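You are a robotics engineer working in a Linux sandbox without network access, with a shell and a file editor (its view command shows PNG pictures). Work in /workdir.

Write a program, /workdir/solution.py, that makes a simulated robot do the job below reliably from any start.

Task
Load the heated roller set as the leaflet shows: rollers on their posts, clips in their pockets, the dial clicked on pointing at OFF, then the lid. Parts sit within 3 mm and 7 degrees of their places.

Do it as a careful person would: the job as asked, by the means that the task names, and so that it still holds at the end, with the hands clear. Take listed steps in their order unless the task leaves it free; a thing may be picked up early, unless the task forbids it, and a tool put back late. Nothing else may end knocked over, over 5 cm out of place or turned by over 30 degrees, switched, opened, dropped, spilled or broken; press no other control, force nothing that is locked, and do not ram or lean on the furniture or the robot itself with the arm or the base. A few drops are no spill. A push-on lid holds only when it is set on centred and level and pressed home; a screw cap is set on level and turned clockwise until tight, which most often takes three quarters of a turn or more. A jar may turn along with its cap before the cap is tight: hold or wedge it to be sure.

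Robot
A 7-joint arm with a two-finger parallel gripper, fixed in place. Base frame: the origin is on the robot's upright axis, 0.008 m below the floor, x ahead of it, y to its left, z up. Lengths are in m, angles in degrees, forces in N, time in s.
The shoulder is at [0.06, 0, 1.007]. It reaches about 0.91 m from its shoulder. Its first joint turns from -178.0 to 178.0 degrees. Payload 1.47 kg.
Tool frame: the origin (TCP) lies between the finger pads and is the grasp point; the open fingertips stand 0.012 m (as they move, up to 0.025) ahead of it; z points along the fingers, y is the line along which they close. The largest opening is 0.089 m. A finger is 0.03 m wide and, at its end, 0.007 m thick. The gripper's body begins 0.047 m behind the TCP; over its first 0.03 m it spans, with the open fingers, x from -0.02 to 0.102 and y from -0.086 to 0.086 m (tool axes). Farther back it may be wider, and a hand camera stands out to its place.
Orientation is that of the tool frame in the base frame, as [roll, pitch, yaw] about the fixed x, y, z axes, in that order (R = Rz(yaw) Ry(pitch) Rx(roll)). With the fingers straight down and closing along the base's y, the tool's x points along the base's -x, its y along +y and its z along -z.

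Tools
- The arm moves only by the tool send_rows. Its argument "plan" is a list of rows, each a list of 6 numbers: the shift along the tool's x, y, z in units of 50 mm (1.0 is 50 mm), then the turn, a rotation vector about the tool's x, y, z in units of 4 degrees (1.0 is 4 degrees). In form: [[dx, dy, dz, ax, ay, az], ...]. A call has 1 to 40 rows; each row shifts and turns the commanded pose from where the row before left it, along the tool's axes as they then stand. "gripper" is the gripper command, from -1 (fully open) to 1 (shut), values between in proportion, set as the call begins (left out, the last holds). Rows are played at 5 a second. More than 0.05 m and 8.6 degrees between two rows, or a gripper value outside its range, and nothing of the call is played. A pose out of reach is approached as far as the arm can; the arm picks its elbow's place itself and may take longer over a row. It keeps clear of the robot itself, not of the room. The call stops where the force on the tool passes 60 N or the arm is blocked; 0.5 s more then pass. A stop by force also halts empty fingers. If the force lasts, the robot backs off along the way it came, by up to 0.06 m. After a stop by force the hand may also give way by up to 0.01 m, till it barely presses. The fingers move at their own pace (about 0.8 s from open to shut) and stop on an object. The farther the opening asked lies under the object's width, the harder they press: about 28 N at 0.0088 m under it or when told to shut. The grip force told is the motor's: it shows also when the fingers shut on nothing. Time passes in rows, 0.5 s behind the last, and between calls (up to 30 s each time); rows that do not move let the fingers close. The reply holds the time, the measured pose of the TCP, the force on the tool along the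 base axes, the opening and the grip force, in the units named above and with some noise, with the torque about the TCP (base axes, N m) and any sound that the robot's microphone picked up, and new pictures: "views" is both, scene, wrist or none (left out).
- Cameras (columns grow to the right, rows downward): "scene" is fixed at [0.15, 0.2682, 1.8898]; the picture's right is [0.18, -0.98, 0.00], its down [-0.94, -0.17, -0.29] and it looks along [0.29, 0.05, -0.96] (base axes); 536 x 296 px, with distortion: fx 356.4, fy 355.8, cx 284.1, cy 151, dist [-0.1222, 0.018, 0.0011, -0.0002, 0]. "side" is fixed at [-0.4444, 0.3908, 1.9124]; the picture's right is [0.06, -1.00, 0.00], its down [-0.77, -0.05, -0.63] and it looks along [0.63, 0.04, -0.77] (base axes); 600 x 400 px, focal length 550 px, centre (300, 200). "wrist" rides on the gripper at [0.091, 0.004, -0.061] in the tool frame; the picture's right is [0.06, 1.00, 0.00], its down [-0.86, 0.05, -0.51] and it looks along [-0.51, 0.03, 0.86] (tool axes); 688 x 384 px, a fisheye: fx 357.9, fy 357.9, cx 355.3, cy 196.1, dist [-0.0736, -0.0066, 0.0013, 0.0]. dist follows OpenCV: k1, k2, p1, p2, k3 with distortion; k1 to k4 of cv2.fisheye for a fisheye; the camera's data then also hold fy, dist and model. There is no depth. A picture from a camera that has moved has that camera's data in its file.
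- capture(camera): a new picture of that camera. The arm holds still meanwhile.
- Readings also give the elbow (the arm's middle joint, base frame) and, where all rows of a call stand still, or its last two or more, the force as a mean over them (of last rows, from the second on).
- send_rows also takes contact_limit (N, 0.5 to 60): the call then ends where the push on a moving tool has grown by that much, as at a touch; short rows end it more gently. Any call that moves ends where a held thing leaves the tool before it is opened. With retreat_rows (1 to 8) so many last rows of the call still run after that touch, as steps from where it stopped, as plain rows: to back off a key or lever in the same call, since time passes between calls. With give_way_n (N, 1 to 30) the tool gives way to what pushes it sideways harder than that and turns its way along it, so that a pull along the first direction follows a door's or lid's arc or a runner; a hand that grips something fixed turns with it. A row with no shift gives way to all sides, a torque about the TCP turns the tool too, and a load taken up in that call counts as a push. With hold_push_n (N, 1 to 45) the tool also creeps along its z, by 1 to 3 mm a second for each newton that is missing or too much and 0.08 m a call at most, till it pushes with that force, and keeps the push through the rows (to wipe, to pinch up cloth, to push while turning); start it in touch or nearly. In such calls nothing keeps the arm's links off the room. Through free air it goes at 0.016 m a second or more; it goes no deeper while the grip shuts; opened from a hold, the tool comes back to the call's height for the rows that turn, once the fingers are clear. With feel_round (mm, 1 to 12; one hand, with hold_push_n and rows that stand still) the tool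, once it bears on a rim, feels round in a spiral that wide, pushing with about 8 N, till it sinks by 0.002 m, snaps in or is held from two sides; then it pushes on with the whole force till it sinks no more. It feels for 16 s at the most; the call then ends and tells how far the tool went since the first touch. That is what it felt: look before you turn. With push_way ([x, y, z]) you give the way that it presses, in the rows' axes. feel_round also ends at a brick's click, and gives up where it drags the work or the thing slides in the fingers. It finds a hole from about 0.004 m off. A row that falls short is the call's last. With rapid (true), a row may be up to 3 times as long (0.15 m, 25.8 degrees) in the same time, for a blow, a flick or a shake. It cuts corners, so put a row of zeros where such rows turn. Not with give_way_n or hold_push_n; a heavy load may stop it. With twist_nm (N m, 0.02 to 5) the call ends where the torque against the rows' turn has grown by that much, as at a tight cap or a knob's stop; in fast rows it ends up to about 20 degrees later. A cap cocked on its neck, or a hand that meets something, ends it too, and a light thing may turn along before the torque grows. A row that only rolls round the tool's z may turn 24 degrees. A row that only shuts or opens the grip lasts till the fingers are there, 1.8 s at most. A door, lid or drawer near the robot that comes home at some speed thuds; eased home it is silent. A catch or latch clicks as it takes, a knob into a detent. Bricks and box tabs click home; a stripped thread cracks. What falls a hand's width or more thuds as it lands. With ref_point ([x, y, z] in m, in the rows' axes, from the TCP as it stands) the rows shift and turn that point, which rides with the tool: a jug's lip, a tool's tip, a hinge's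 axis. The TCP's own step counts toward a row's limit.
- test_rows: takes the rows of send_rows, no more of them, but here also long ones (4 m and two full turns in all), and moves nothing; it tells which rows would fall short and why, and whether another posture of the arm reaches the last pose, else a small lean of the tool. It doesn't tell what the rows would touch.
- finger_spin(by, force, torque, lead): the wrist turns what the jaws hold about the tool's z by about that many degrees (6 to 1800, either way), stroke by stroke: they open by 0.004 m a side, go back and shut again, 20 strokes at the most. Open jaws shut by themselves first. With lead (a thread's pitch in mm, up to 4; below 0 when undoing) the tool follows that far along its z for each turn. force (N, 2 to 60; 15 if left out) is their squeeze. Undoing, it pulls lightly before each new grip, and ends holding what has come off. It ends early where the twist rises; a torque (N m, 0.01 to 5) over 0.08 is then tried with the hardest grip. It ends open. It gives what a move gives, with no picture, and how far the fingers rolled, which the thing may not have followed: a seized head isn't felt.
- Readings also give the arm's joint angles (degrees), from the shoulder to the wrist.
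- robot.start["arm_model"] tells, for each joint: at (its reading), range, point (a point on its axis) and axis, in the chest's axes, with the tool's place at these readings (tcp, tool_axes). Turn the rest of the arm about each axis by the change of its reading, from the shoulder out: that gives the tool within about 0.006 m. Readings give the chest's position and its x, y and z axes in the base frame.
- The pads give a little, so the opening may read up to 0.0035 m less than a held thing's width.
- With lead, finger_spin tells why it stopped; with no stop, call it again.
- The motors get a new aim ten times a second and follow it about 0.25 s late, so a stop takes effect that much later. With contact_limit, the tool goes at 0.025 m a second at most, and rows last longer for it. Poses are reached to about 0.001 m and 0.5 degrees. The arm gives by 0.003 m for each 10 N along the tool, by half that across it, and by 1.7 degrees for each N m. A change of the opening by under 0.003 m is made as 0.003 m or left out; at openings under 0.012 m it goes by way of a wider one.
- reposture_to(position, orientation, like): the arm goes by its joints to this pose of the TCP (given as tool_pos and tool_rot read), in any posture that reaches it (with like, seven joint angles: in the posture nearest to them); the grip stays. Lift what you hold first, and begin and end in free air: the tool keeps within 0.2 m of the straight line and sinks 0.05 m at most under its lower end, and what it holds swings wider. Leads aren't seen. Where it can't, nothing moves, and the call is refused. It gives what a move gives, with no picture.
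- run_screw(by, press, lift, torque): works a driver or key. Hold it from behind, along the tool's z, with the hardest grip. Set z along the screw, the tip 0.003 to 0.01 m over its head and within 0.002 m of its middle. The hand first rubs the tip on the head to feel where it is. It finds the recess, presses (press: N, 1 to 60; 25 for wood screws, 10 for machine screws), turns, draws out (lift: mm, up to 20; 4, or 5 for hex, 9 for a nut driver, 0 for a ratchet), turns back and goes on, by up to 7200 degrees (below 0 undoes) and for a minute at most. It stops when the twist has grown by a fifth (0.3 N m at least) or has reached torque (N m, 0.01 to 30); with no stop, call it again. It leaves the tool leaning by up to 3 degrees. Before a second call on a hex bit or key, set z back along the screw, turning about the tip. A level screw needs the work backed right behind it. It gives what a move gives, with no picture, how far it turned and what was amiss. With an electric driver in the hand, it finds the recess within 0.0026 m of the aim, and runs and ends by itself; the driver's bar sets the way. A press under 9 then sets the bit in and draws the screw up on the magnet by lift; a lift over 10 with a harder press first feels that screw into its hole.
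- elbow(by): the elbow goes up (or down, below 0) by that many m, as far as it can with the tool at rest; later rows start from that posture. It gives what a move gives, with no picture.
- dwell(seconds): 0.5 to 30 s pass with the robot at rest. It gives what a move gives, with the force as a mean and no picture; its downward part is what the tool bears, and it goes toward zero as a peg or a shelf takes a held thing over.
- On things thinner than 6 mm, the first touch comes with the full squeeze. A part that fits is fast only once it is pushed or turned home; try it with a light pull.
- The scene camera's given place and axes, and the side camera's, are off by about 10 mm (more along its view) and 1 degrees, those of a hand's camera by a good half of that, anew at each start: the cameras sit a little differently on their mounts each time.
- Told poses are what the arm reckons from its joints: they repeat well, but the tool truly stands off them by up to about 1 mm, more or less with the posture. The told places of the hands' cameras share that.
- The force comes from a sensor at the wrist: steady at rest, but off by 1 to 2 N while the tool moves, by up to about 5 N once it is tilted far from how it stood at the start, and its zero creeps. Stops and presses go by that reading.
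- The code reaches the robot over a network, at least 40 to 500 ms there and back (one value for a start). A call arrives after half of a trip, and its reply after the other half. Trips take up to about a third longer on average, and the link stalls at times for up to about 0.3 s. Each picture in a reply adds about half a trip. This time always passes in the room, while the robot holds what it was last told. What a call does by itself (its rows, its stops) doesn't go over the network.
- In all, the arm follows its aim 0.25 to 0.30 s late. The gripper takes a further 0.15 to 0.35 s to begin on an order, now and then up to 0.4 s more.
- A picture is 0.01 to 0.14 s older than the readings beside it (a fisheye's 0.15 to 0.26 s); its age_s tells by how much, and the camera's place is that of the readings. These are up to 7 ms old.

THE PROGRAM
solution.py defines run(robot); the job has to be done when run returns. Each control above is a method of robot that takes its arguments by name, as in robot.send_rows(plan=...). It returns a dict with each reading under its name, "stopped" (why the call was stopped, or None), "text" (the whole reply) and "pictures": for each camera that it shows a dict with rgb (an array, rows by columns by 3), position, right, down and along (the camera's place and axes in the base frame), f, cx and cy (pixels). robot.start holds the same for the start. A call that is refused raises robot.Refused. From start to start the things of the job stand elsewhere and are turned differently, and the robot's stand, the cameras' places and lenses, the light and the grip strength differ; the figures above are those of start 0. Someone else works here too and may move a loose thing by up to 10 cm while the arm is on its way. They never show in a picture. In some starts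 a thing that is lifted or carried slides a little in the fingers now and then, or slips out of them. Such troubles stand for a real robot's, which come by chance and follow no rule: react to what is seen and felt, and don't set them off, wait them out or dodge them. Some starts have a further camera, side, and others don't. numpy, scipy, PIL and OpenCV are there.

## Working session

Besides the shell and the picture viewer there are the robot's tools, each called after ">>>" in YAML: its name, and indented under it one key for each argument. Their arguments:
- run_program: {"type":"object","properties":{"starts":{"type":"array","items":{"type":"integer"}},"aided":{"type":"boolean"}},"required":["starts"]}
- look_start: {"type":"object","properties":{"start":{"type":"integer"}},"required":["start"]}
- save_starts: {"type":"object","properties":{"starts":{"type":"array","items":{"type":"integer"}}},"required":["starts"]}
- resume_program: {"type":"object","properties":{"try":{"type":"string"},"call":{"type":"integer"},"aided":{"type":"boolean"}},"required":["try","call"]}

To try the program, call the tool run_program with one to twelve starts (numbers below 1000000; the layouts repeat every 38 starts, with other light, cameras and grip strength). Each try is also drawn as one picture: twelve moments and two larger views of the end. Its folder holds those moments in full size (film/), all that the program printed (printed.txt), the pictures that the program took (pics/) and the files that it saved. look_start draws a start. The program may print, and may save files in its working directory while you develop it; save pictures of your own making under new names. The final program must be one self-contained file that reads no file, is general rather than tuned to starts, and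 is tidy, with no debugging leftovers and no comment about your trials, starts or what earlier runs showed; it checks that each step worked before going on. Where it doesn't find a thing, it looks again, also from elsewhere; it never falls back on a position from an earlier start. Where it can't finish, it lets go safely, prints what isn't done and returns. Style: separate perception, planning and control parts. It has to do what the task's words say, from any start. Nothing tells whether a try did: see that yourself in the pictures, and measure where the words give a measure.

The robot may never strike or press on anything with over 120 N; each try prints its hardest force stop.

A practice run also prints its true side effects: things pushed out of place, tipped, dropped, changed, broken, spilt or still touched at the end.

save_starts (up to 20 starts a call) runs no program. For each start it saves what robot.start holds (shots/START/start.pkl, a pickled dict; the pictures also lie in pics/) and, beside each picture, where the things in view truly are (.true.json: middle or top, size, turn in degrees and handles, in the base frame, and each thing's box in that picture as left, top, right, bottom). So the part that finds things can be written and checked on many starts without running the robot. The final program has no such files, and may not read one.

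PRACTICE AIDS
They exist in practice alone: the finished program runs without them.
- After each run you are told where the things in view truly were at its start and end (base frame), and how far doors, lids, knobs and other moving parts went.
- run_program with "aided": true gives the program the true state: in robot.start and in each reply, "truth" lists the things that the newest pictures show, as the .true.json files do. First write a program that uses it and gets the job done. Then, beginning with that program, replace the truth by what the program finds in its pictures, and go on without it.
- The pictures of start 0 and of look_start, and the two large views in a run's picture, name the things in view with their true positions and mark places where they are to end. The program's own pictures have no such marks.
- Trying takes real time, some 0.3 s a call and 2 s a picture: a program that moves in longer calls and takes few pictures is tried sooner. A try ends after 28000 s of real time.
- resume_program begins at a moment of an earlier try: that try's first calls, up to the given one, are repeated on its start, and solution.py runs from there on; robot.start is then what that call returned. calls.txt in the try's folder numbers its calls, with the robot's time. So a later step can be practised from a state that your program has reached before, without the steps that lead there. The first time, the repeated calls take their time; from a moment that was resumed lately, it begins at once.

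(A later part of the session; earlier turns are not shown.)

```bash
cd /workdir && cat src/25_world.py
```

```text
@dataclass(eq=False)
class Part:
    kind: Kind
    pose: np.ndarray
    seen_from: float = 1.0
    seat: int = None

    @property
    def middle(self):
        return apply(self.pose, self.kind.middle)

    @property
    def upright(self):
        return self.pose[2, 2] > 0.97


class Sighting:
    """Finds the parts that lie on the table in one picture."""

    def __init__(self, view, kit, table, worktop, known):
        """`known`: the corners of convex bodies that are in the picture and are no loose parts."""
        self.view, self.kit, self.table, self.worktop = view, kit, table, worktop
        self.blockers = Solids.around(known)
        self.hidden = view.silhouette(known + view.finger_pieces, grow=3)
        self.hidden |= ~view.frames(np.stack(np.meshgrid(*map(np.arange, view.size)), axis=-1))
        self.unexplained = view.silhouette([worktop], grow=-2) & ~self.hidden

    def explain(self, part):
        self.unexplained &= ~self.view.silhouette(part.kind.hull, part.pose, 3)
        if part.kind.name != "lid":
            self.blockers = Solids.joined([self.blockers, part.kind.bulk.at(part.pose)])

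    def share_shown(self, kind, place):
        return self.view.shows(apply(place, kind.hull[-1]), self.blockers).mean()

    def filling(self, kind, place):
        """Which share of the part's visible silhouette has its colour."""
        maps = self.view.maps
        inside = self.view.silhouette(kind.hull[-1:], place, -1) & ~self.hidden
        match = np.maximum(maps[PAINTS[kind.paint][0]][inside], maps["red"][inside])
        return match.sum() / max(inside.sum(), 30)

    def fit(self, kind, guess, spread=8.0, swivel=18.0):
        """Fits a resting part near a guess. The support tells how sure the finding is."""
        view, round_on_end = self.view, kind.is_round and abs(guess[2, 2]) > 0.9
        freedom = Freedom.of(pose(position=apply(guess, kind.middle)), x=spread, y=spread,
                             yaw=0 if round_on_end else swivel)
        fit = fit_shape(view, kind.shape, guess, freedom, self.blockers)
        if fit.support < 0.3 or self.share_shown(kind, fit.pose) < 0.5:
            return Fit(guess)
        if kind.name == "dial" and guess[2, 2] > 0.9:
            fit = fit_pointer(view, kind, fit.pose, self.blockers)
        fit.support *= ramp(self.filling(kind, fit.pose), 0.2, 0.65)
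        fit.support *= ramp(inside_by(self.worktop, apply(fit.pose, kind.middle)), -0.004, 0)
        return fit

    def best(self, kind, pixels, rests):
        """The best fit to a patch of pixels among some ways of resting."""
        fits = []
        for rest in rests:
            height = apply(kind.resting(rest, Z, self.table), kind.middle)[2]
            places = self.view.on_level(pixels, height)
            yaws = long_way(places) + np.arange(0, 360 if abs(rest[2, 2]) < 0.9 else 180, 30)
            for yaw in yaws[:1] if kind.is_round and abs(rest[2, 2]) > 0.9 else yaws:
                guess = kind.resting(turn(Z, yaw) @ rest, places.mean(axis=0), self.table)
                fits.append(self.fit(kind, guess, 12.0))
                covered = self.view.silhouette(kind.hull, fits[-1].pose, 1)
                fits[-1].support *= 0.7 + 0.3 * covered[pixels[:, 1], pixels[:, 0]].mean()
        return max(fits, key=lambda fit: fit.support)

    def leftovers(self, name, least, most):
        """Unexplained patches of a colour whose area on the table (in square mm) is in range."""
        for pixels in patches(opened((self.view.maps[name] > 0.5) & self.unexplained, 5), 40):
            distance = length(self.view.on_level(pixels.mean(axis=0), self.table + 0.02) - self.view.eye)
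            area = len(pixels) * (distance / self.view.focal[0] / MM) ** 2
            if distance < 0.7 and least < area < most:
                yield pixels

    def lids(self):
        kind = self.kit.kinds["lid"]
        for pixels in self.leftovers("dark", 800, 9000):
            places = self.view.on_level(pixels, self.table + (HANDLE_TOP - 9) * self.kit.mm)
            guess = kind.resting(turn(Z, long_way(places)), places.mean(axis=0), self.table)
            yield kind, self.fit(kind, guess, 8.0, 8.0)

    def dotted_rollers(self):
        view = self.view
        dots = [p.mean(axis=0) for p in patches((view.maps["red"] > 0.45) & ~self.hidden, 3)]
        tops = [view.on_level(dot, self.table + ROLLER_HEIGHT * self.kit.mm) for dot in dots]
        for top in sorted(tops, key=lambda top: length(top - view.eye)):
            around = view.project(top + disc(0.008, 0, sides=8))
            for kind in (self.kit.kinds[name] for name in ROLLER_RADII):
                if (pick(view.maps[kind.paint], around).mean() > 0.5
                        and self.blockers.distance(top[None] - 0.01 * Z)[0] > 0.004):
                    yield kind, self.fit(kind, kind.resting(np.eye(3), top, self.table), 5.0)

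    def patch_parts(self, name, kinds, fallen):
        for pixels in self.leftovers(name, 250, 9000):
            fits = [(kind, self.best(kind, pixels, [np.eye(3)])) for kind in kinds]
            if fallen and max(fit.support for _, fit in fits) < 0.8:
                fits += [(kind, self.best(kind, pixels, kind.rests)) for kind in kinds]
            yield max(fits, key=lambda pair: pair[1].support + 0.06 * (pair[1].pose[2, 2] > 0.9))

    def new_parts(self, wanted, fallen):
        """Parts of the wanted kinds that nothing explains yet; with `fallen`, also tipped ones."""
        kinds = [self.kit.kinds[name] for name in wanted]
        pale = [kind for kind in kinds if kind.name in ("clip", "dial")]
        sources = [self.dotted_rollers()] + [self.lids()] * ("lid" in wanted)
        sources += [self.patch_parts(k.paint, [k], fallen) for k in kinds if k.name in ROLLER_RADII]
        sources += [self.patch_parts("neutral", pale, fallen) for _ in range(2 * bool(pale))]
        for kind, fit in itertools.chain(*sources):
            part = Part(kind, fit.pose, length(fit.pose[:3, 3] - self.view.eye))
            part.fit = fit
            if is_sure(kind, fit) and self.blockers.distance(part.middle[None])[0] > 0.006:
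                self.explain(part)
                yield part


def is_sure(kind, fit):
    return fit.support > {"clip": 0.5, "dial": 0.55, "lid": 0.55}.get(kind.name, 0.65)


def long_way(places):
    """The heading along which some places spread most."""
    return heading(np.linalg.eigh(np.cov(places[:, :2].T))[1][:, 1])


def inside_by(outline, point):
    return cv2.pointPolygonTest(outline[:, :2].astype(np.float32), tuple(map(float, point[:2])), True)


def fit_pointer(view, kind, place, blockers):
    """Turns the dial's pose about its axis to where the red pointer shows."""
    yaws, along = np.arange(0, 360, 5), np.linspace(0.3, 0.85, 8) * kind.girth
    spokes = np.array([np.outer(along, toward(yaw)) for yaw in yaws]) + kind.height * Z
    redness = pick(view.redness, view.project(apply(place, spokes))).mean(axis=1)
    place = place @ pose(turn(Z, yaws[gaussian_filter1d(redness, 1, mode="wrap").argmax()]))
    fit = fit_shape(view, kind.shape, place, Freedom.of(place, x=1, y=1, yaw=10), blockers)
    fit.support *= 0.6 + 0.4 * ramp(redness.max() - np.median(redness), 0.03, 0.08)
    return fit


class World:
    """What the pictures so far tell about the table and the things on it."""

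    def __init__(self):
        self.mount_error, self.table_hue = np.eye(4), None
        self.kit, self.table = Kit(0.975), ARM_FOOT
        self.heater = self.leaflet = self.leaflet_skin = self.worktop = None
        self.parts = []

    @property
    def loaded(self):
        return [(p.kind.name, p.seat) for p in self.parts if p.seat is not None]

    def loose(self, name=None):
        return [p for p in self.parts if p.seat is None and name in (None, p.kind.name)]

    def free_seats(self, name):
        return [n for n in range(len(self.kit.kinds[name].seats)) if (name, n) not in self.loaded]

    def missing(self):
        return [name for name in ORDER if len(self.loose(name)) < len(self.free_seats(name))]

    def view(self, picture, tool, gap):
        return View(picture, tool, gap, self.mount_error, self.table_hue)

    def fixed_bodies(self):
        bodies = [apply(self.heater, c) for c in self.kit.heater().corners] + [self.leaflet]
        return bodies + [apply(p.pose, c) for p in self.parts if p.seat is not None
                         for c in p.kind.hull]

    def obstacles(self, but=None):
        """Points on the surfaces of all things that stand on the table."""
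        return np.vstack([apply(self.heater, self.kit.heater_skin), self.leaflet_skin]
                         + [apply(p.pose, p.kind.skin) for p in self.parts if p is not but])

    def screens(self, held=None, but=None):
        """The bodies of the parts that may hide something."""
        bodies = [apply(p.pose, p.kind.hull[-1]) for p in self.parts + [held] if p not in (None, but)]
        return Solids.around(bodies + [self.leaflet])

    def measure(self, fits):
        """Takes the camera's mounting, the table's height and the set's size from heater views."""
        start = pose(turn(Z, heading(fits[0].pose[:3, 0])), fits[0].pose[:3, 3])
        mount_error, heater, size, miss = calibrate(fits, start)
        if miss > 0.7 or not 0.8 < size < 1.2:
            raise Setback("the views of the heater do not agree")
        self.mount_error, self.heater, self.table = mount_error, heater, heater[2, 3]
        self.kit = Kit(self.kit.scale * size)

    def chart(self, views):
        """Finds the table's outline and the leaflet. Returns whether the leaflet was found."""
        for view in views:
            view.pose = view.told @ self.mount_error
        self.worktop, self.leaflet = map_table(views, self.heater)
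        if self.leaflet is not None:
            self.leaflet_skin = skin([self.leaflet], 0.015)
            self.leaflet_skin += 0.008 * unit(self.leaflet_skin - self.leaflet.mean(axis=0))
        return self.leaflet is not None

    def move_heater(self, fitted, anchor):
        """Adopts a fitted heater pose, made level about a point of the heater."""
        rotation = turn(Z, heading(fitted[:3, 0]))
        heater = pose(rotation, (*(apply(fitted, anchor) - rotation @ anchor)[:2], self.table))
        for part in self.parts:
            if part.seat is not None:
                part.pose = heater @ inverse(self.heater) @ part.pose
        self.heater = heater

    def follow_heater(self, view, anchor, held=None):
        """Measures the heater anew, most exactly at `anchor`. Returns the fitted pose or None."""
        shape, screens = self.kit.heater(self.loaded), self.screens(held)
        frame = self.heater @ pose(position=anchor)
        fit = fit_shape(view, shape, self.heater, Freedom.of(frame, x=7, y=7, yaw=3), screens)
        if fit.support < 0.55:
            fit = max(fit, find_heater(view, self.kit, self.table, self.loaded, screens),
                      key=lambda f: f.support)
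        freedom = Freedom.of(fit.pose @ pose(position=anchor), x=1.5, y=1.5, z=2, roll=0.3,
                             pitch=0.3, yaw=0.7)
        fit = fit_shape(view, shape, fit.pose, freedom, screens)
        trace("heater", view, fit, self.heater)
        if fit.support < 0.45:
            return None
        self.move_heater(fit.pose, anchor)
        return fit.pose

    def notice(self, view, held=None, fallen=False):
        """Brings the loose parts up to date with a picture. Returns those that it shows."""
        known = self.fixed_bodies() + ([apply(held.pose, c) for c in held.kind.hull] if held else [])
        sighting = Sighting(view, self.kit, self.table, self.worktop, known)
        shown, doubtful = [], []
        for part in sorted(self.loose(), key=lambda p: length(p.middle - view.eye)):
            distance = length(part.middle - view.eye)
            if distance < 0.7 and sighting.share_shown(part.kind, part.pose) > 0.6:
                fit = sighting.fit(part.kind, part.pose)
                if not is_sure(part.kind, fit):
                    doubtful.append(part)
                    continue
                if distance < 1.2 * part.seen_from or length(fit.pose[:3, 3] - part.pose[:3, 3]) > 0.006:
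                    part.pose, part.seen_from = fit.pose, distance
                part.fit = fit
                shown.append(part)
            sighting.explain(part)
        for part in doubtful:
            if sighting.filling(part.kind, part.pose) < 0.3 and length(part.middle - view.eye) < 0.55:
                self.parts.remove(part)
        wanted = set(self.missing()) | {part.kind.name for part in doubtful}
        for new in sighting.new_parts(wanted, fallen):
            rivals = [p for p in self.loose() if p.kind.bulk.at(p.pose).distance(new.middle[None]) < 0.008
                      or p.kind.name == new.kind.name == "lid"]
            if all(p in doubtful and (p.kind is new.kind or new.seen_from < p.seen_from) for p in rivals):
                self.parts = [p for p in self.parts if p not in rivals
                              and new.kind.bulk.at(new.pose).distance(p.middle[None]) > 0] + [new]
                shown.append(new)
        return shown

    def fit_held(self, view, held):
        """Where the held part truly is between the fingers, or None if it does not show."""
        kind, screens = held.kind, self.screens()
        freedom = Freedom.of(view.tool @ pose(position=0.014 * Z), x=3, y=1.5, z=3, pitch=3)
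        fit = fit_shape(view, kind.shape, held.pose, freedom, screens)
        trace("held", view, fit, held.pose)
        if fit.support < 0.7:
            wide = Freedom.of(freedom.frame, x=10, z=10, pitch=20)
            rough = fit_shape(view, kind.shape, fit.pose, wide, screens)
            slid = fit_shape(view, kind.shape, rough.pose, freedom, screens)
            trace("slid", view, slid, held.pose)
            fit = slid if slid.support > fit.support + 0.1 else fit
        return fit.pose if fit.support > 0.35 else None

    def fit_seated(self, view, kind, place):
        """Where a part shows near its place on the heater, or None if it does not."""
        screens = Solids.joined([self.screens(), Solids(self.kit.heater().solids.planes[:2]).at(self.heater)])
        freedom = Freedom.of(place, x=7, y=7, yaw=0 if kind.is_round else 8)
        fit = fit_shape(view, kind.shape, place, freedom, screens)
        if kind.name == "dial":
            fit = fit_pointer(view, kind, fit.pose, screens)
        trace("seated", view, fit, place)
        return fit.pose if fit.support > 0.4 else None
```

```bash
cd /workdir && cat src/30_reach.py src/35_plan.py src/40_control.py
```

```text
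# ======================================================================================
# Planning
# ======================================================================================

SHOULDER = np.array([0.06, 0.0, 1.007])
ARM_FOOT = SHOULDER[2] - 0.267
UPPER_ARM, FOREARM = 0.2977, 0.3512
UPPER_BEND, FOREARM_BEND = 10.16, 12.75
WRIST_BACK, WRIST_ASIDE = 0.2468, 0.076
FULL_GAP = 0.089
FINGERS_DOWN = turn(X, 180)


def bearing(point):
    return heading(np.asarray(point)[:2] - SHOULDER[:2])


def radius(point):
    return length(np.asarray(point)[:2] - SHOULDER[:2])


def polar(angle, distance, height):
    return np.append((SHOULDER + toward(angle) * distance)[:2], height)


def hand_axes(yaw, lean=0.0):
    """Fingers down with the camera's side toward `yaw`, then leaned toward that side."""
    return turn(Z, yaw) @ FINGERS_DOWN @ turn(Y, lean)


def posture(tool):
    """Joint angles with the elbow straight up, and the distance from shoulder to wrist."""
    along, flange = tool[:3, 2], tool[:3, 3] - WRIST_BACK * tool[:3, 2] - SHOULDER
    forearm = toward(heading(flange))
    for _ in range(4):
        aside = unit(forearm - (forearm @ along) * along)
        wrist = flange - WRIST_ASIDE * aside
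        span = length(wrist)
        rise = np.degrees(np.arcsin(wrist[2] / span))
        upper, lower = (
            np.degrees(np.arccos(np.clip((span ** 2 + a ** 2 - b ** 2) / (2 * span * a), -1, 1)))
            for a, b in ((UPPER_ARM, FOREARM), (FOREARM, UPPER_ARM)))
        out = toward(heading(wrist))
        across = np.cross(Z, out)
        forearm = turn(across, lower + FOREARM_BEND - rise) @ out
    hinge = np.cross(aside, along)
    joints = (heading(wrist), 90 - rise - upper - UPPER_BEND, 0.0,
              upper + lower + UPPER_BEND + FOREARM_BEND,
              heading([across @ hinge, np.cross(across, hinge) @ forearm]),
              angle_between(forearm, along),
              heading([aside @ tool[:3, 0], -aside @ tool[:3, 1]]))
    return np.array(joints), span


def interpolate(start, end, pace):
    """Poses from start to end that go round the robot and never wind the wrist past its stop."""
    def split(p):
        lean = swing(-Z, p[:3, 2])
        spin = wrap(heading(lean.T @ p[:3, 0]) - bearing(p[:3, 3]))
        return np.array([bearing(p[:3, 3]), radius(p[:3, 3]), p[2, 3], spin,
                         *rotation_vector(lean)])

    def blend(share):
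        c = a + (b - a) * share
        straight = start[:3, 3] + (end[:3, 3] - start[:3, 3]) * share
        return pose(turn(c[4:], 1.0) @ hand_axes(c[0] + c[3]),
                    polar(*c[:3]) if far else straight)

    a, b = split(start), split(end)
    far = length(end[:2, 3] - start[:2, 3]) > 0.1
    if abs(b[3] - a[3]) > 345:
        b[3] = a[3] + wrap(b[3] - a[3])
    trial = [blend(share) for share in np.linspace(0, 1, 9)]
    steps = [inverse(p) @ q for p, q in zip(trial, trial[1:])]
    rows = 8 * max(max(length(s[:3, 3]) / pace, length(rotation_vector(s[:3, :3])) / 7.5)
                   for s in steps)
    return [blend(share) for share in np.linspace(0, 1, int(rows) + 2)[1:]]


SPAN_LIMIT = 0.638
CRUISE = 0.128  # above the table, clear of everything but the leaflet
LEANS = (0, 10, -10, 20, -20, 30, -30, 40, -40, 50, 60)


@functools.cache
def hand_body(gap_mm):
    pieces = hand_pieces(gap_mm * MM)
    return Solids.around(pieces), np.vstack(pieces)


def strain(tool):
    """How awkward a pose is for the arm: 0 is easy, inf cannot be taken."""
    joints, span = posture(tool)
    if not 0.17 < span < SPAN_LIMIT or abs(joints[6]) > 150 or abs(joints[4]) > 100 or joints[5] < 10:
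        return np.inf
    return (abs(joints[6]) / 200 + 1.5 * ramp(abs(joints[6]), 115, 150) + 2 * ramp(span, 0.62, 0.64)
            + ramp(-joints[5], -25, -10))


def within_reach(tool):
    """The pose, drawn toward the robot as far as the arm's length demands."""
    for _ in range(3):
        excess = posture(tool)[1] - SPAN_LIMIT - 0.003
        if excess <= 0:
            break
        tool = shifted(tool, -toward(bearing(tool[:3, 3])) * excess * 1.05)
    return tool


@dataclass
class Hold:
    """A part in the fingers; `inside` is its pose in the tool frame."""
    kind: Kind
    grip: Grip
    inside: np.ndarray

    def part(self, tool):
        return Part(self.kind, tool @ self.inside)

    def tool(self, place):
        return place @ inverse(self.inside)

    def opening(self, play):
        return min(FULL_GAP, self.grip.width + play)


@dataclass
class Goal:
    """Where a held part is to go: a seat (with the pose in the heater's frame) or the table."""
    place: np.ndarray
    seat: int = None
    cost: float = 0.0


class Planner:
    """Chooses grasps, places and ways that the arm can take and that keep clear of all else."""

    PICK_PLAY, PLACE_PLAY = 0.016, 0.007

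    def __init__(self, world, but=None):
        self.world, self.points = world, world.obstacles(but)

    def clearance(self, tool, gap, hold=None):
        """The least distance from the hand, and from what it holds, to other things."""
        body, corners = hand_body(round(gap / MM))
        if hold:
            body = Solids.joined([body, hold.kind.bulk.at(hold.inside)])
            corners = np.vstack([corners, apply(hold.inside, hold.kind.corners)])
        corners = apply(tool, corners)
        low, high = corners.min(axis=0) - 0.02, corners.max(axis=0) + 0.02
        near = self.points[((self.points > low) & (self.points < high)).all(axis=1)]
        return body.at(tool).distance(near).min(initial=0.02) if len(near) else 0.02

    def lowest(self, tool, gap, hold=None):
        corners = hand_body(round(gap / MM))[1]
        if hold:
            corners = np.vstack([corners, apply(hold.inside, hold.kind.corners)])
        return apply(tool, corners)[:, 2].min()

    def tightness(self, tool, gap, least, wanted):
        room = self.clearance(tool, gap)
        return np.inf if room < least else 4 * ramp(-room, -wanted, -least) ** 2

    def grasps(self, part):
        """Ways to pinch a part as it lies, with the closing line level and the hand leaned."""
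        kind, up = part.kind, part.pose[:3, 2]
        for grip in kind.grips:
            if grip.axis is None and abs(up[2]) > 0.97:
                yaws = bearing(part.middle) + np.arange(0, 360, 15)
            else:
                across = np.cross(Z, up) if grip.axis is None else part.pose[:3, :3] @ grip.axis
                yaws = heading(across) + np.array([90, -90]) if abs(across[2]) < 0.2 else []
            height = grip.height if up[2] > -0.5 else kind.height - grip.height
            floor = part.pose[2, 3] + grip.floor if part.upright else self.world.table
            spots = [(0, grip.depth), (0, 0.7 * grip.depth), (0.005, 0.004), (0.009, 0.003),
                     (0.011, 0.002)]
            for yaw, lean in itertools.product(yaws, LEANS):
                for aside, depth in spots:
                    spot = np.array([-np.sign(lean) * aside, 0, finger_reach(grip.width) - depth])
                    axes = hand_axes(yaw, lean)
                    tool = pose(axes, apply(part.pose, height * Z) - axes @ spot)
                    if self.lowest(tool, grip.width) > floor + 0.002:
                        yield Hold(kind, grip, inverse(tool) @ part.pose), abs(lean) / 15 + 150 * aside
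                        break

    def standoff(self, part, hold):
        """The pose over a part from which the fingers go straight down around it."""
        tool, top = hold.tool(part.pose), apply(part.pose, part.kind.corners)[:, 2].max()
        tips = apply(tool, np.vstack(hand_pieces(hold.opening(self.PICK_PLAY))[:2]))[:, 2].min()
        return shifted(tool, Z * (top + 0.018 - tips))

    def picks(self, part):
        """The grasps that the arm can take, with their costs, best first."""
        options = []
        for hold, cost in self.grasps(part):
            tool = hold.tool(part.pose)
            cost += max(strain(tool), strain(shifted(tool, 0.06 * Z)))
            if cost < np.inf:
                cost += self.tightness(tool, hold.opening(self.PICK_PLAY), 0.0015, 0.012)
            if cost < np.inf:
                options.append((cost, hold))
        return sorted(options, key=lambda option: option[0])

    def place_cost(self, hold, place, budget=np.inf):
        tool = hold.tool(place)
        cost = angle_between(tool[:3, 2], -Z) / 30
        if self.lowest(tool, hold.grip.width) < self.world.table + 0.001 or cost > 2.1:
            return np.inf
        cost += max(strain(tool), strain(shifted(tool, (hold.kind.mouth + 0.02) * Z)))
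        if cost >= budget:
            return np.inf
        return cost + self.tightness(tool, hold.opening(self.PLACE_PLAY), 0.0, 0.006)

    def seat_for(self, hold):
        """The best free seat for a part held this way, or None."""
        best, kind = Goal(None, cost=np.inf), hold.kind
        for seat in self.world.free_seats(kind.name) if hold.grip.exact else []:
            for spin in kind.spins:
                place = kind.seats[seat] @ pose(turn(Z, spin))
                cost = self.place_cost(hold, self.world.heater @ place, best.cost)
                if cost < best.cost:
                    best = Goal(place, seat, cost)
        return best if best.cost < np.inf else None

    def free_spots(self, kind, near):
        """Roomy places on the table within easy reach."""
        spots = []
        for angle, distance in itertools.product(np.arange(-70, 71, 3), np.arange(0.4, 0.69, 0.02)):
            spot = polar(bearing(self.world.heater[:3, 3]) + angle, distance, self.world.table)
            edge = inside_by(self.world.worktop, spot)
            if edge > 0.05:
                room = min(length(self.points[::3, :2] - spot[:2]).min(), edge - 0.02) - kind.girth
                spots.append((length(spot - near) + 2 * max(0, distance - 0.6) - 12 * min(room, 0.07), spot))
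        return [spot for _, spot in sorted(spots, key=lambda pair: pair[0])[:40:5]]

    def stopover_for(self, hold, place, spots):
        """The best way to set a held part down on the table, upright or a step nearer to it."""
        best, kind, up = Goal(None, cost=np.inf), hold.kind, place[:3, 2]
        if up[2] > -0.5:
            rests = [swing(up, Z) @ place[:3, :3]]
        else:
            rests = [turn(hold.tool(place)[:3, 1], a) @ place[:3, :3] for a in (90, -90)]
        for (rank, spot), rest, spin in itertools.product(enumerate(spots), rests, range(0, 360, 20)):
            goal = kind.resting(turn(Z, spin) @ rest, spot, self.world.table)
            if rank / 2 >= best.cost:
                break
            cost = rank / 2 + self.place_cost(hold, goal, best.cost - rank / 2)
            if (cost < best.cost and kind.bulk.at(goal).distance(self.points).min() > 0.012
                    and min(inside_by(self.world.worktop, c) for c in apply(goal, kind.corners)) > 0):
                best = Goal(goal, None, cost)
        return best if best.cost < np.inf else None

    def transfer(self, part, direct):
        """The cheapest (cost, hold, goal) that takes a part to a seat, or else to a stopover."""
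        best = np.inf, None, None
        spots = [] if direct else self.free_spots(part.kind, part.middle)
        goals = {}
        for cost, hold in self.picks(part):
            if cost >= best[0]:
                break
            alike = hold.inside[:3, 2:] if part.kind.name in ROLLER_RADII else hold.inside
            key = (alike.round(4) + 0.0).tobytes()
            if key not in goals:
                goals[key] = self.seat_for(hold) if direct else self.stopover_for(hold, part.pose, spots)
            if goals[key] and cost + goals[key].cost < best[0]:
                best = cost + goals[key].cost, hold, goals[key]
        return best

    def route(self, start, end, gap, hold=None):
        """Poses, one for each row, that rise from start, cross over all things and sink to end."""
        def raised(tool, height, inward):
            rise = max(0.0, self.world.table + height - self.lowest(tool, gap, hold))
            back = np.clip(radius(tool[:3, 3]) - 0.33, 0, inward)
            return shifted(tool, rise * Z - back * toward(bearing(tool[:3, 3])))

        best = -np.inf, None
        for height, inward in ((CRUISE, 0), (CRUISE + 0.07, 0), (CRUISE, 0.1), (0.22, 0.12), (0.33, 0.1)):
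            stops = [raised(start, height, 0), raised(start, height, inward),
                     raised(end, height, inward), raised(end, height, 0)]
            across = [within_reach(p) for a, b in zip(stops, stops[1:]) if not np.allclose(a, b)
                      for p in interpolate(a, b, 0.03 if hold else 0.04)]
            room = min([self.clearance(p, gap, hold) for p in across], default=0.02)
            if room > best[0]:
                up, down = interpolate(start, stops[0], 0.02), interpolate(stops[-1], end, 0.02)
                up, down = [within_reach(p) for p in up], [within_reach(p) for p in down]
                best = room, up + up[-1:] + across + across[-1:] + down
            if room > 0.012:
                break
        if best[0] < 0.002:
            raise Setback("no free way was found")
        return best[1]


# ======================================================================================
# Control
# ======================================================================================


class Setback(Exception):
    """A step did not work out; the job looks again and retries."""


class Arm:
    """Moves the tool along poses and keeps the newest readings."""

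    def __init__(self, robot):
        self.robot = robot
        self.reading = robot.start
        self.aim = self.pose

    @property
    def pose(self):
        rotation = Rotation.from_euler("xyz", self.reading["tool_rot"], degrees=True)
        return pose(rotation.as_matrix(), self.reading["tool_pos"])

    @property
    def force(self):
        return np.array(self.reading.get("mean force", self.reading["wrist_force"]), float)

    @property
    def gap(self):
        return self.reading["finger_gap"]

    def send(self, poses, **options):
        """Plays one row for each pose. Returns why it stopped early, or None."""
        for first in range(0, len(poses), 40):
            rows = []
            for target in poses[first:first + 40]:
                step = inverse(self.aim) @ target
                rows.append([*(step[:3, 3] / 0.05), *(rotation_vector(step[:3, :3]) / 4)])
                self.aim = target
            try:
                self.reading = self.robot.send_rows(plan=np.round(rows, 6).tolist(), **options)
            except self.robot.Refused as refusal:
                self.aim = self.pose
                raise Setback(f"a move was refused: {refusal}") from refusal
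            miss = inverse(self.aim) @ self.pose
            trace("miss", (self.pose[:3, 3] - self.aim[:3, 3]) / MM, rotation_vector(miss[:3, :3]))
            short = length(miss[:3, 3]) > 0.02 or length(rotation_vector(miss[:3, :3])) > 4
            if self.reading["stopped"] or short or "hold_push_n" in options:
                self.aim = self.pose
                return self.reading["stopped"] or ("it fell short" if short else None)
        return None

    def glide(self, target, pace, settle=0, **options):
        """Goes straight to a near pose with at most `pace` metres a row, then rests."""
        return self.send(interpolate(self.aim, target, pace) + [target] * settle, **options)

    def set_gap(self, gap, rows=3):
        return self.send([self.aim] * rows, gripper=gripper_command(gap))

    def feel_round(self, width, push):
        down = self.aim[:3, :3].T @ -Z
        return self.send([self.aim] * 2, feel_round=width, hold_push_n=push, push_way=down.tolist())

    def reposture(self, target):
        """Goes to a pose in free air by the joints, so that the elbow ends straight up."""
        angles = Rotation.from_matrix(target[:3, :3]).as_euler("xyz", degrees=True)
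        try:
            self.reading = self.robot.reposture_to(
                position=target[:3, 3].tolist(), orientation=angles.tolist(),
                like=posture(target)[0].tolist())
        except self.robot.Refused:
            return False
        self.aim = self.pose
        return True


def gripper_command(gap):
    return float(np.clip(1 - 2 * gap / FULL_GAP, -1, 1))
```

```bash
cd /workdir && cat src/50_job.py; cat dev/lib.py
```

```text
# ======================================================================================
# The job
# ======================================================================================

LOOKOUT = ARM_FOOT + 0.38  # a height that is clear of the leaflet, too
STATIONS = ((38, 0.44), (30, 0.64), (0, 0.6), (-36, 0.62), (-30, 0.42), (0, 0.36), (55, 0.62),
            (62, 0.4), (-58, 0.6), (-60, 0.4), (15, 0.52), (-16, 0.52), (90, 0.5), (-90, 0.5))


def station(angle, distance):
    """A pose high over the table from which the camera looks down."""
    return pose(hand_axes(angle, np.interp(distance, (0.42, 0.62), (20, 30))),
                polar(angle, distance, LOOKOUT))


class Job:
    def __init__(self, robot):
        self.robot, self.arm, self.world = robot, Arm(robot), World()
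        self.camera = inverse(self.arm.pose) @ camera_pose(robot.start["pictures"]["wrist"])
        self.hold = None

    # ---- looking ----

    def look(self):
        picture = self.robot.capture(camera="wrist")["pictures"]["wrist"]
        return self.world.view(picture, self.arm.pose, self.arm.gap)

    def look_from_above(self, tool):
        """Moves between high poses, where nothing can be in the way, and takes a picture."""
        if self.arm.glide(tool, 0.04, settle=2, gripper=-1):
            raise Setback("the arm did not get to its lookout")
        return self.look()

    def facing(self, point, yaw, lean, distance):
        """The pose from which the camera looks at a point."""
        axes = hand_axes(yaw, lean)
        return pose(axes, point - axes @ apply(self.camera, distance * Z))

    def rise(self):
        """Goes straight up to the lookout height."""
        top = shifted(self.arm.aim, Z * max(0.0, LOOKOUT - self.arm.aim[2, 3]))
        self.arm.send([within_reach(p) for p in interpolate(self.arm.aim, top, 0.03)])

    def unwind(self, angle):
        """Rises and brings the arm into its plain posture."""
        self.rise()
        for target in (station(angle, 0.44), station(bearing(self.arm.aim[:3, 3]), 0.42)):
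            if self.arm.reposture(target):
                return

    def sight_heater(self, views):
        """Looks along the table, first where the scene camera points, until the heater shows."""
        scene, world = camera_pose(self.robot.start["pictures"]["scene"]), self.world
        first = bearing(apply(scene, Z * (world.table - scene[2, 3]) / scene[2, 2]))
        self.unwind(first)
        for angle, distance in ((0, 0.44),) + STATIONS:
            views.append(self.look_from_above(station(first + angle, distance)))
            fit = find_heater(views[-1], world.kit, world.table)
            if fit.support > 0.6:
                world.table_hue = views[-1].table_hue
                return fit
        raise Setback("the heater was not found")

    def survey(self):
        """Finds and measures the heater, then the table, the leaflet and the parts."""
        world, views = self.world, []
        fits = [self.sight_heater(views)]
        deck = np.append(fits[0].pose[:2, 3], world.table + DECK * MM)
        middle, stations = bearing(deck), list(STATIONS)
        for angle, distance in stations[:5]:
            views.append(self.look_from_above(station(middle + angle, distance)))
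        for yaw, lean in ((-100, 25), (-35, 0), (35, 25), (100, 0)):
            tool = self.facing(deck, middle + yaw, lean, 0.35)
            tool[2, 3] = LOOKOUT - 0.045
            views.append(self.look_from_above(within_reach(tool)))
            fits.append(find_heater(views[-1], world.kit, world.table))
        fits = [fit for fit in fits if fit.support > 0.6]
        if len(fits) < 4:
            raise Setback("the heater did not show well enough")
        world.measure(fits)
        del stations[:5]
        while not world.chart(views):
            if not stations:
                raise Setback("the leaflet was not found")
            angle, distance = stations.pop(0)
            views.append(self.look_from_above(station(middle + angle, distance)))
        for view in views:
            world.notice(view)
        self.search(stations)

    def search(self, stations):
        """Looks from more places for as long as parts are missing."""
        middle = bearing(self.world.heater[:3, 3])
        for angle, distance in stations:
            if self.world.missing():
                self.world.notice(self.look_from_above(station(middle + angle, distance)), fallen=True)

    def look_around(self, point):
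        """After a setback: looks at the place where it happened, at the heater, and further."""
        world = self.world
        self.rise()
        spots = [(bearing(p), np.clip(radius(p) - 0.06, 0.36, 0.66)) for p in (world.heater[:3, 3], point)]
        view = self.look_from_above(station(*spots[0]))
        world.follow_heater(view, DECK * world.kit.mm * Z)
        world.notice(view, fallen=True)
        world.notice(self.look_from_above(station(*spots[1])), fallen=True)
        self.search(STATIONS)

    # ---- handling ----

    def travel(self, target, gap=None):
        gap_now = max(self.arm.gap, gap or 0.0)
        route = Planner(self.world).route(self.arm.aim, target, gap_now, self.hold)
        options = {} if gap is None else {"gripper": gripper_command(gap)}
        stopped = self.arm.send(route + route[-1:] * 2, **options)
        if stopped:
            raise Setback(f"a move stopped: {stopped}")

    def choose(self, name):
        """The part of this kind that is easiest to take next, with its hold and goal."""
        parts = sorted(self.world.loose(name), key=lambda p: (not p.upright, -radius(p.middle)))
        for direct in (True, False):
            best = np.inf, None
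            for part in parts:
                cost, hold, goal = Planner(self.world, part).transfer(part, direct)
                best = min(best, (cost, (part, hold, goal)), key=lambda option: option[0])
                if cost < 3:
                    break
            if best[1]:
                trace("choose", name, best[0], best[1][0].middle, direct)
                return best[1]
        raise Setback(f"no {name} part was found that the hand can take")

    def pick_up(self, part, hold):
        """Takes a last look from just above the part, then closes the fingers around it."""
        arm, world = self.arm, self.world
        opening, planned = hold.opening(Planner.PICK_PLAY), part.pose
        self.travel(Planner(world, part).standoff(part, hold), opening)
        part.seen_from = 1.0
        view = self.look()
        if part not in world.notice(view, fallen=not part.upright):
            raise Setback(f"the {part.kind.name} part is no longer where it was")
        trace("pick", view, part.fit, planned)
        planner, tool = Planner(world, part), hold.tool(part.pose)
        if planner.clearance(tool, opening) < 0.001 or posture(tool)[1] > SPAN_LIMIT + 0.004:
            return False
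        arm.aim = arm.pose
        arm.glide(within_reach(planner.standoff(part, hold)), 0.01)
        if arm.glide(tool, 0.005, contact_limit=4):
            raise Setback("the fingers met something on their way down")
        arm.set_gap(0.0)
        if abs(arm.gap - hold.grip.width + 0.001) > 0.0035:
            raise Setback("the fingers did not close on the part")
        inside = inverse(arm.pose) @ part.pose
        hold.inside = shifted(hold.inside, (inside[:3, 3] - hold.inside[:3, 3]) * (1, 0, 1))
        world.parts.remove(part)
        self.hold = hold
        return True

    def check_hold(self, view):
        """Measures how the part sits in the fingers now."""
        hold = self.hold
        if self.arm.gap < hold.grip.width - 0.006:
            raise Setback("the part slipped out of the fingers")
        seen = self.world.fit_held(view, hold.part(view.tool))
        if seen is not None:
            hold.inside = inverse(view.tool) @ seen

    def let_go(self):
        arm, hold = self.arm, self.hold
        part = hold.part(arm.pose)
        arm.set_gap(hold.opening(Planner.PLACE_PLAY))
        self.hold = None
        arm.glide(within_reach(shifted(arm.aim, 0.045 * Z)), 0.01, settle=2)
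        return part

    def set_down(self, goal):
        """Stands the held part on the table, to take it anew from there."""
        arm, hold = self.arm, self.hold
        self.travel(hold.tool(shifted(goal.place, 0.02 * Z)))
        self.check_hold(self.look())
        if not arm.glide(hold.tool(shifted(goal.place, 0.003 * Z)), 0.004, contact_limit=4):
            arm.glide(hold.tool(shifted(goal.place, -0.002 * Z)), 0.001, contact_limit=3)
        self.let_go()
        self.world.parts.append(Part(hold.kind, goal.place))
        self.world.notice(self.look(), fallen=True)

    def sight_seat(self, view, kind, goal):
        """The goal's pose as this picture shows it."""
        held = self.hold and self.hold.part(view.tool)
        fitted = self.world.follow_heater(view, apply(goal.place, kind.mouth * Z), held)
        if fitted is None:
            raise Setback("the heater is no longer where it was")
        place = self.world.heater @ goal.place
        place[2, 3] = (fitted @ goal.place)[2, 3]
        return place

    def lower_into(self, place):
        """Lowers the held part into its seat, feeling for it if it bears on the rim."""
        arm, hold, mouth = self.arm, self.hold, self.hold.kind.mouth

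        def tool_at(height):
            return hold.tool(shifted(place, height * Z))

        def height():
            return arm.pose[2, 3] - tool_at(0)[2, 3]

        arm.aim = arm.pose
        arm.glide(tool_at(max(height(), mouth + 0.006)), 0.005)
        stopped = arm.glide(tool_at(mouth + 0.003), 0.004, settle=1, contact_limit=4)
        if not stopped:
            trace("foot", (hold.part(arm.pose).pose[:3, 3] - place[:3, 3]) / MM)
            arm.aim = arm.pose
            stopped = arm.glide(tool_at(max(mouth - 0.005, 0.0005)), 0.0012, contact_limit=3)
        trace("mouth", (height() - mouth) / MM, arm.force)
        if height() > mouth - 0.003:
            arm.feel_round(5, 8)
            trace("felt", (hold.part(arm.pose).pose[:3, 3] - place[:3, 3]) / MM)
        elif not stopped and height() > 0.002:
            arm.glide(shifted(arm.aim, (0.001 - height()) * Z), 0.004, contact_limit=4)
        trace("down", height() / MM, arm.force)
        return height() < mouth - 0.003

    def put_in(self, goal):
        """Carries the held part to its seat, sets it in, lets go and checks how it sits."""
        arm, hold, kind = self.arm, self.hold, self.hold.kind
        hover = (0.07 if kind.name == "lid" else kind.mouth) + 0.018
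        for _ in range(3):
            self.travel(hold.tool(shifted(self.world.heater @ goal.place, hover * Z)))
            view = self.look()
            self.check_hold(view)
            if self.lower_into(self.sight_seat(view, kind, goal)):
                break
        else:
            raise Setback(f"the {kind.name} part did not go into its place")
        self.let_go()
        view = self.look()
        part = Part(kind, self.world.heater @ goal.place, seat=goal.seat)
        self.world.parts.append(part)
        place = self.sight_seat(view, kind, goal)
        self.world.parts.remove(part)
        seen = self.world.fit_seated(view, kind, place)
        self.world.parts.append(part)
        if kind.name == "dial":
            self.press_home(part)

    def press_home(self, dial):
        """Presses on the dial with the shut fingers, harder step by step, until it clicks."""
        arm, planner = self.arm, Planner(self.world, dial)
        top = apply(dial.pose, (dial.kind.height + finger_reach(0.0)) * Z)
        tools = [pose(hand_axes(yaw), top) for yaw in range(0, 360, 15)]
        tool = min(tools, key=lambda t: strain(t) + planner.tightness(t, 0.0, 0.0, 0.015))
        self.travel(shifted(tool, 0.012 * Z), 0.0)
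        rest = arm.force
        arm.aim = arm.pose
        arm.glide(shifted(tool, -0.004 * Z), 0.0015, contact_limit=4)
        for _ in range(12):
            load = arm.force - rest
            if arm.reading.get("heard") or load[2] > 50:
                break
            arm.glide(shifted(arm.aim, load * (0.1, 0.1, 0) * MM - 0.002 * Z), 0.002, settle=2)
        trace("pressed", arm.reading.get("heard"), load)
        arm.glide(shifted(arm.aim, 0.02 * Z), 0.004)

    def load(self, name):
        if abs(self.arm.reading["joint angles"][2]) > 55:
            self.unwind(bearing(self.arm.aim[:3, 3]))
        part, hold, goal = self.choose(name)
        self.busy_at = part.middle
        if self.pick_up(part, hold):
            self.set_down(goal) if goal.seat is None else self.put_in(goal)

    def run(self):
        self.survey()
        trace("survey", self.world)
        setbacks = 0
        for name in ORDER:
            while self.world.free_seats(name):
                try:
                    self.load(name)
                except Setback as setback:
                    print(f"Setback: {setback}")
                    setbacks += 1
                    if setbacks > 4:
                        return
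                    if self.hold and self.arm.gap > 0.005:
                        return
                    self.hold = None
                    self.arm.set_gap(self.arm.gap + 0.012)
                    self.look_around(self.arm.pose[:3, 3])
        self.rise()


def run(robot):
    Job(robot).run()
import glob,pickle,json,time,sys,os
os.environ['OPENBLAS_NUM_THREADS']='1'
for _f in sorted(glob.glob('/workdir/src/*.py')): exec(compile(open(_f).read(),_f,'exec'))
np.set_printoptions(precision=3,suppress=True,linewidth=200)
def tool_of(r): return pose(Rotation.from_euler('xyz',r['tool_rot'],degrees=True).as_matrix(),r['tool_pos'])
def loadv(f,mount=np.eye(4),hue=None):
    r,c=pickle.load(open(f,'rb')); return View(c['pictures']['wrist'],tool_of(r),r['finger_gap'],mount,hue)
def truth(s): return json.load(open(f'/workdir/shots/{s%38}/pics/000_scene.true.json'))['things']
def draw(view,fits,sc=2,crop=None):
    im=cv2.resize(view.rgb.astype(np.uint8),None,fx=sc,fy=sc,interpolation=cv2.INTER_CUBIC)
    for f in fits:
        if f.probes is None: continue
        p=f.probes; o,r=p.edges()
        for q,oo,rr in zip(p.pixels,o,r):
            cv2.circle(im,tuple(((q+.5)*sc-.5).round().astype(int)),1 if sc>1.5 else 0,(0,255,0) if rr>.2 and abs(oo)<1.3 else (255,0,255),-1)
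        cv2.putText(im,f'{f.support:.2f}',tuple((p.pixels.max(0)*sc).astype(int)),0,.45,(255,255,0))
    if crop is not None:
        c=(np.array(crop[0])*sc).astype(int); h=crop[1]; im=np.pad(im,((h,h),(h,h),(0,0))); c=np.clip(c,0,[int(688*sc),int(384*sc)]); im=im[c[1]:c[1]+2*h,c[0]:c[0]+2*h]
    return im
def show(ims,cols=2,out='/workdir/tmp/a.png'):
    ims=[np.dstack([np.uint8(i*255)]*3) if i.ndim==2 else np.uint8(i) for i in ims]
    while len(ims)%cols: ims.append(np.zeros_like(ims[0]))
    cv2.imwrite(out,np.vstack([np.hstack(ims[i:i+cols]) for i in range(0,len(ims),cols)])[...,::-1])
CAL=pickle.load(open('/workdir/tmp/cal.pkl','rb'))
def cv(f):
    s=int(f.split('start')[1].split('/')[0]); return loadv(f,CAL[s][0],CAL[s][3])
def tri(obs):
    r=least_squares(lambda x:np.concatenate([v.project(x)-p for v,p in obs]),obs[0][0].on_level(obs[0][1],.8)); return r.x,np.abs(r.fun).max()
def tune(groups,basis,free=(0,1,5),reach=4,scale=1):
    "groups: list of (shape,place,scale,[views or (view,blockers)]); basis(p_mm,outward,paint,is_mark)->dict name:(n,3) displacement"
    rows=[];rhs=[];w=[];gi=[]
    for g,(shape,place,sc,views) in enumerate(groups):
        for v in views:
            v,b=v if isinstance(v,tuple) else (v,None)
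            P=Probes(v,shape,place,b,2000)
            if len(P.points)<12: continue
            P.scan(reach); o,r=P.edges()
            B=basis(P.own_points/sc/MM,P.paints,P.is_mark)
            J=[((v.project(apply(place,P.own_points+d*sc*1e-4))-P.pixels)*P.normals).sum(1)*10 for d in B.values()]
            K=np.zeros((len(groups)*len(free),len(o)))
            for i,k in enumerate(free): K[g*len(free)+i]=P.shifts(place@small_motion(np.eye(6)[k]*.1)@inverse(place))*10
            rows.append(np.vstack([J,K]).T); rhs.append(o); w.append(r)
    A=np.vstack(rows); b=np.concatenate(rhs); w=np.concatenate(w); x=np.zeros(A.shape[1])
    for sp in (3,2,1,1,.6,.6,.6):
        W=w/(1+((b-A@x)/sp)**2); N=A.T@(A*W[:,None])+1e-2*np.eye(len(x)); x=np.linalg.solve(N,A.T@(W*b))
    sd=np.sqrt(np.diag(np.linalg.inv(N)))
    print(' '.join(f'{k}={a:.2f}({s:.2f})' for k,a,s in zip(B,x,sd)),'med',round(np.median(abs(b)[w>.3]),2),round(np.median(abs(b-A@x)[w>.3]),2))
def trace(*a): pass
```

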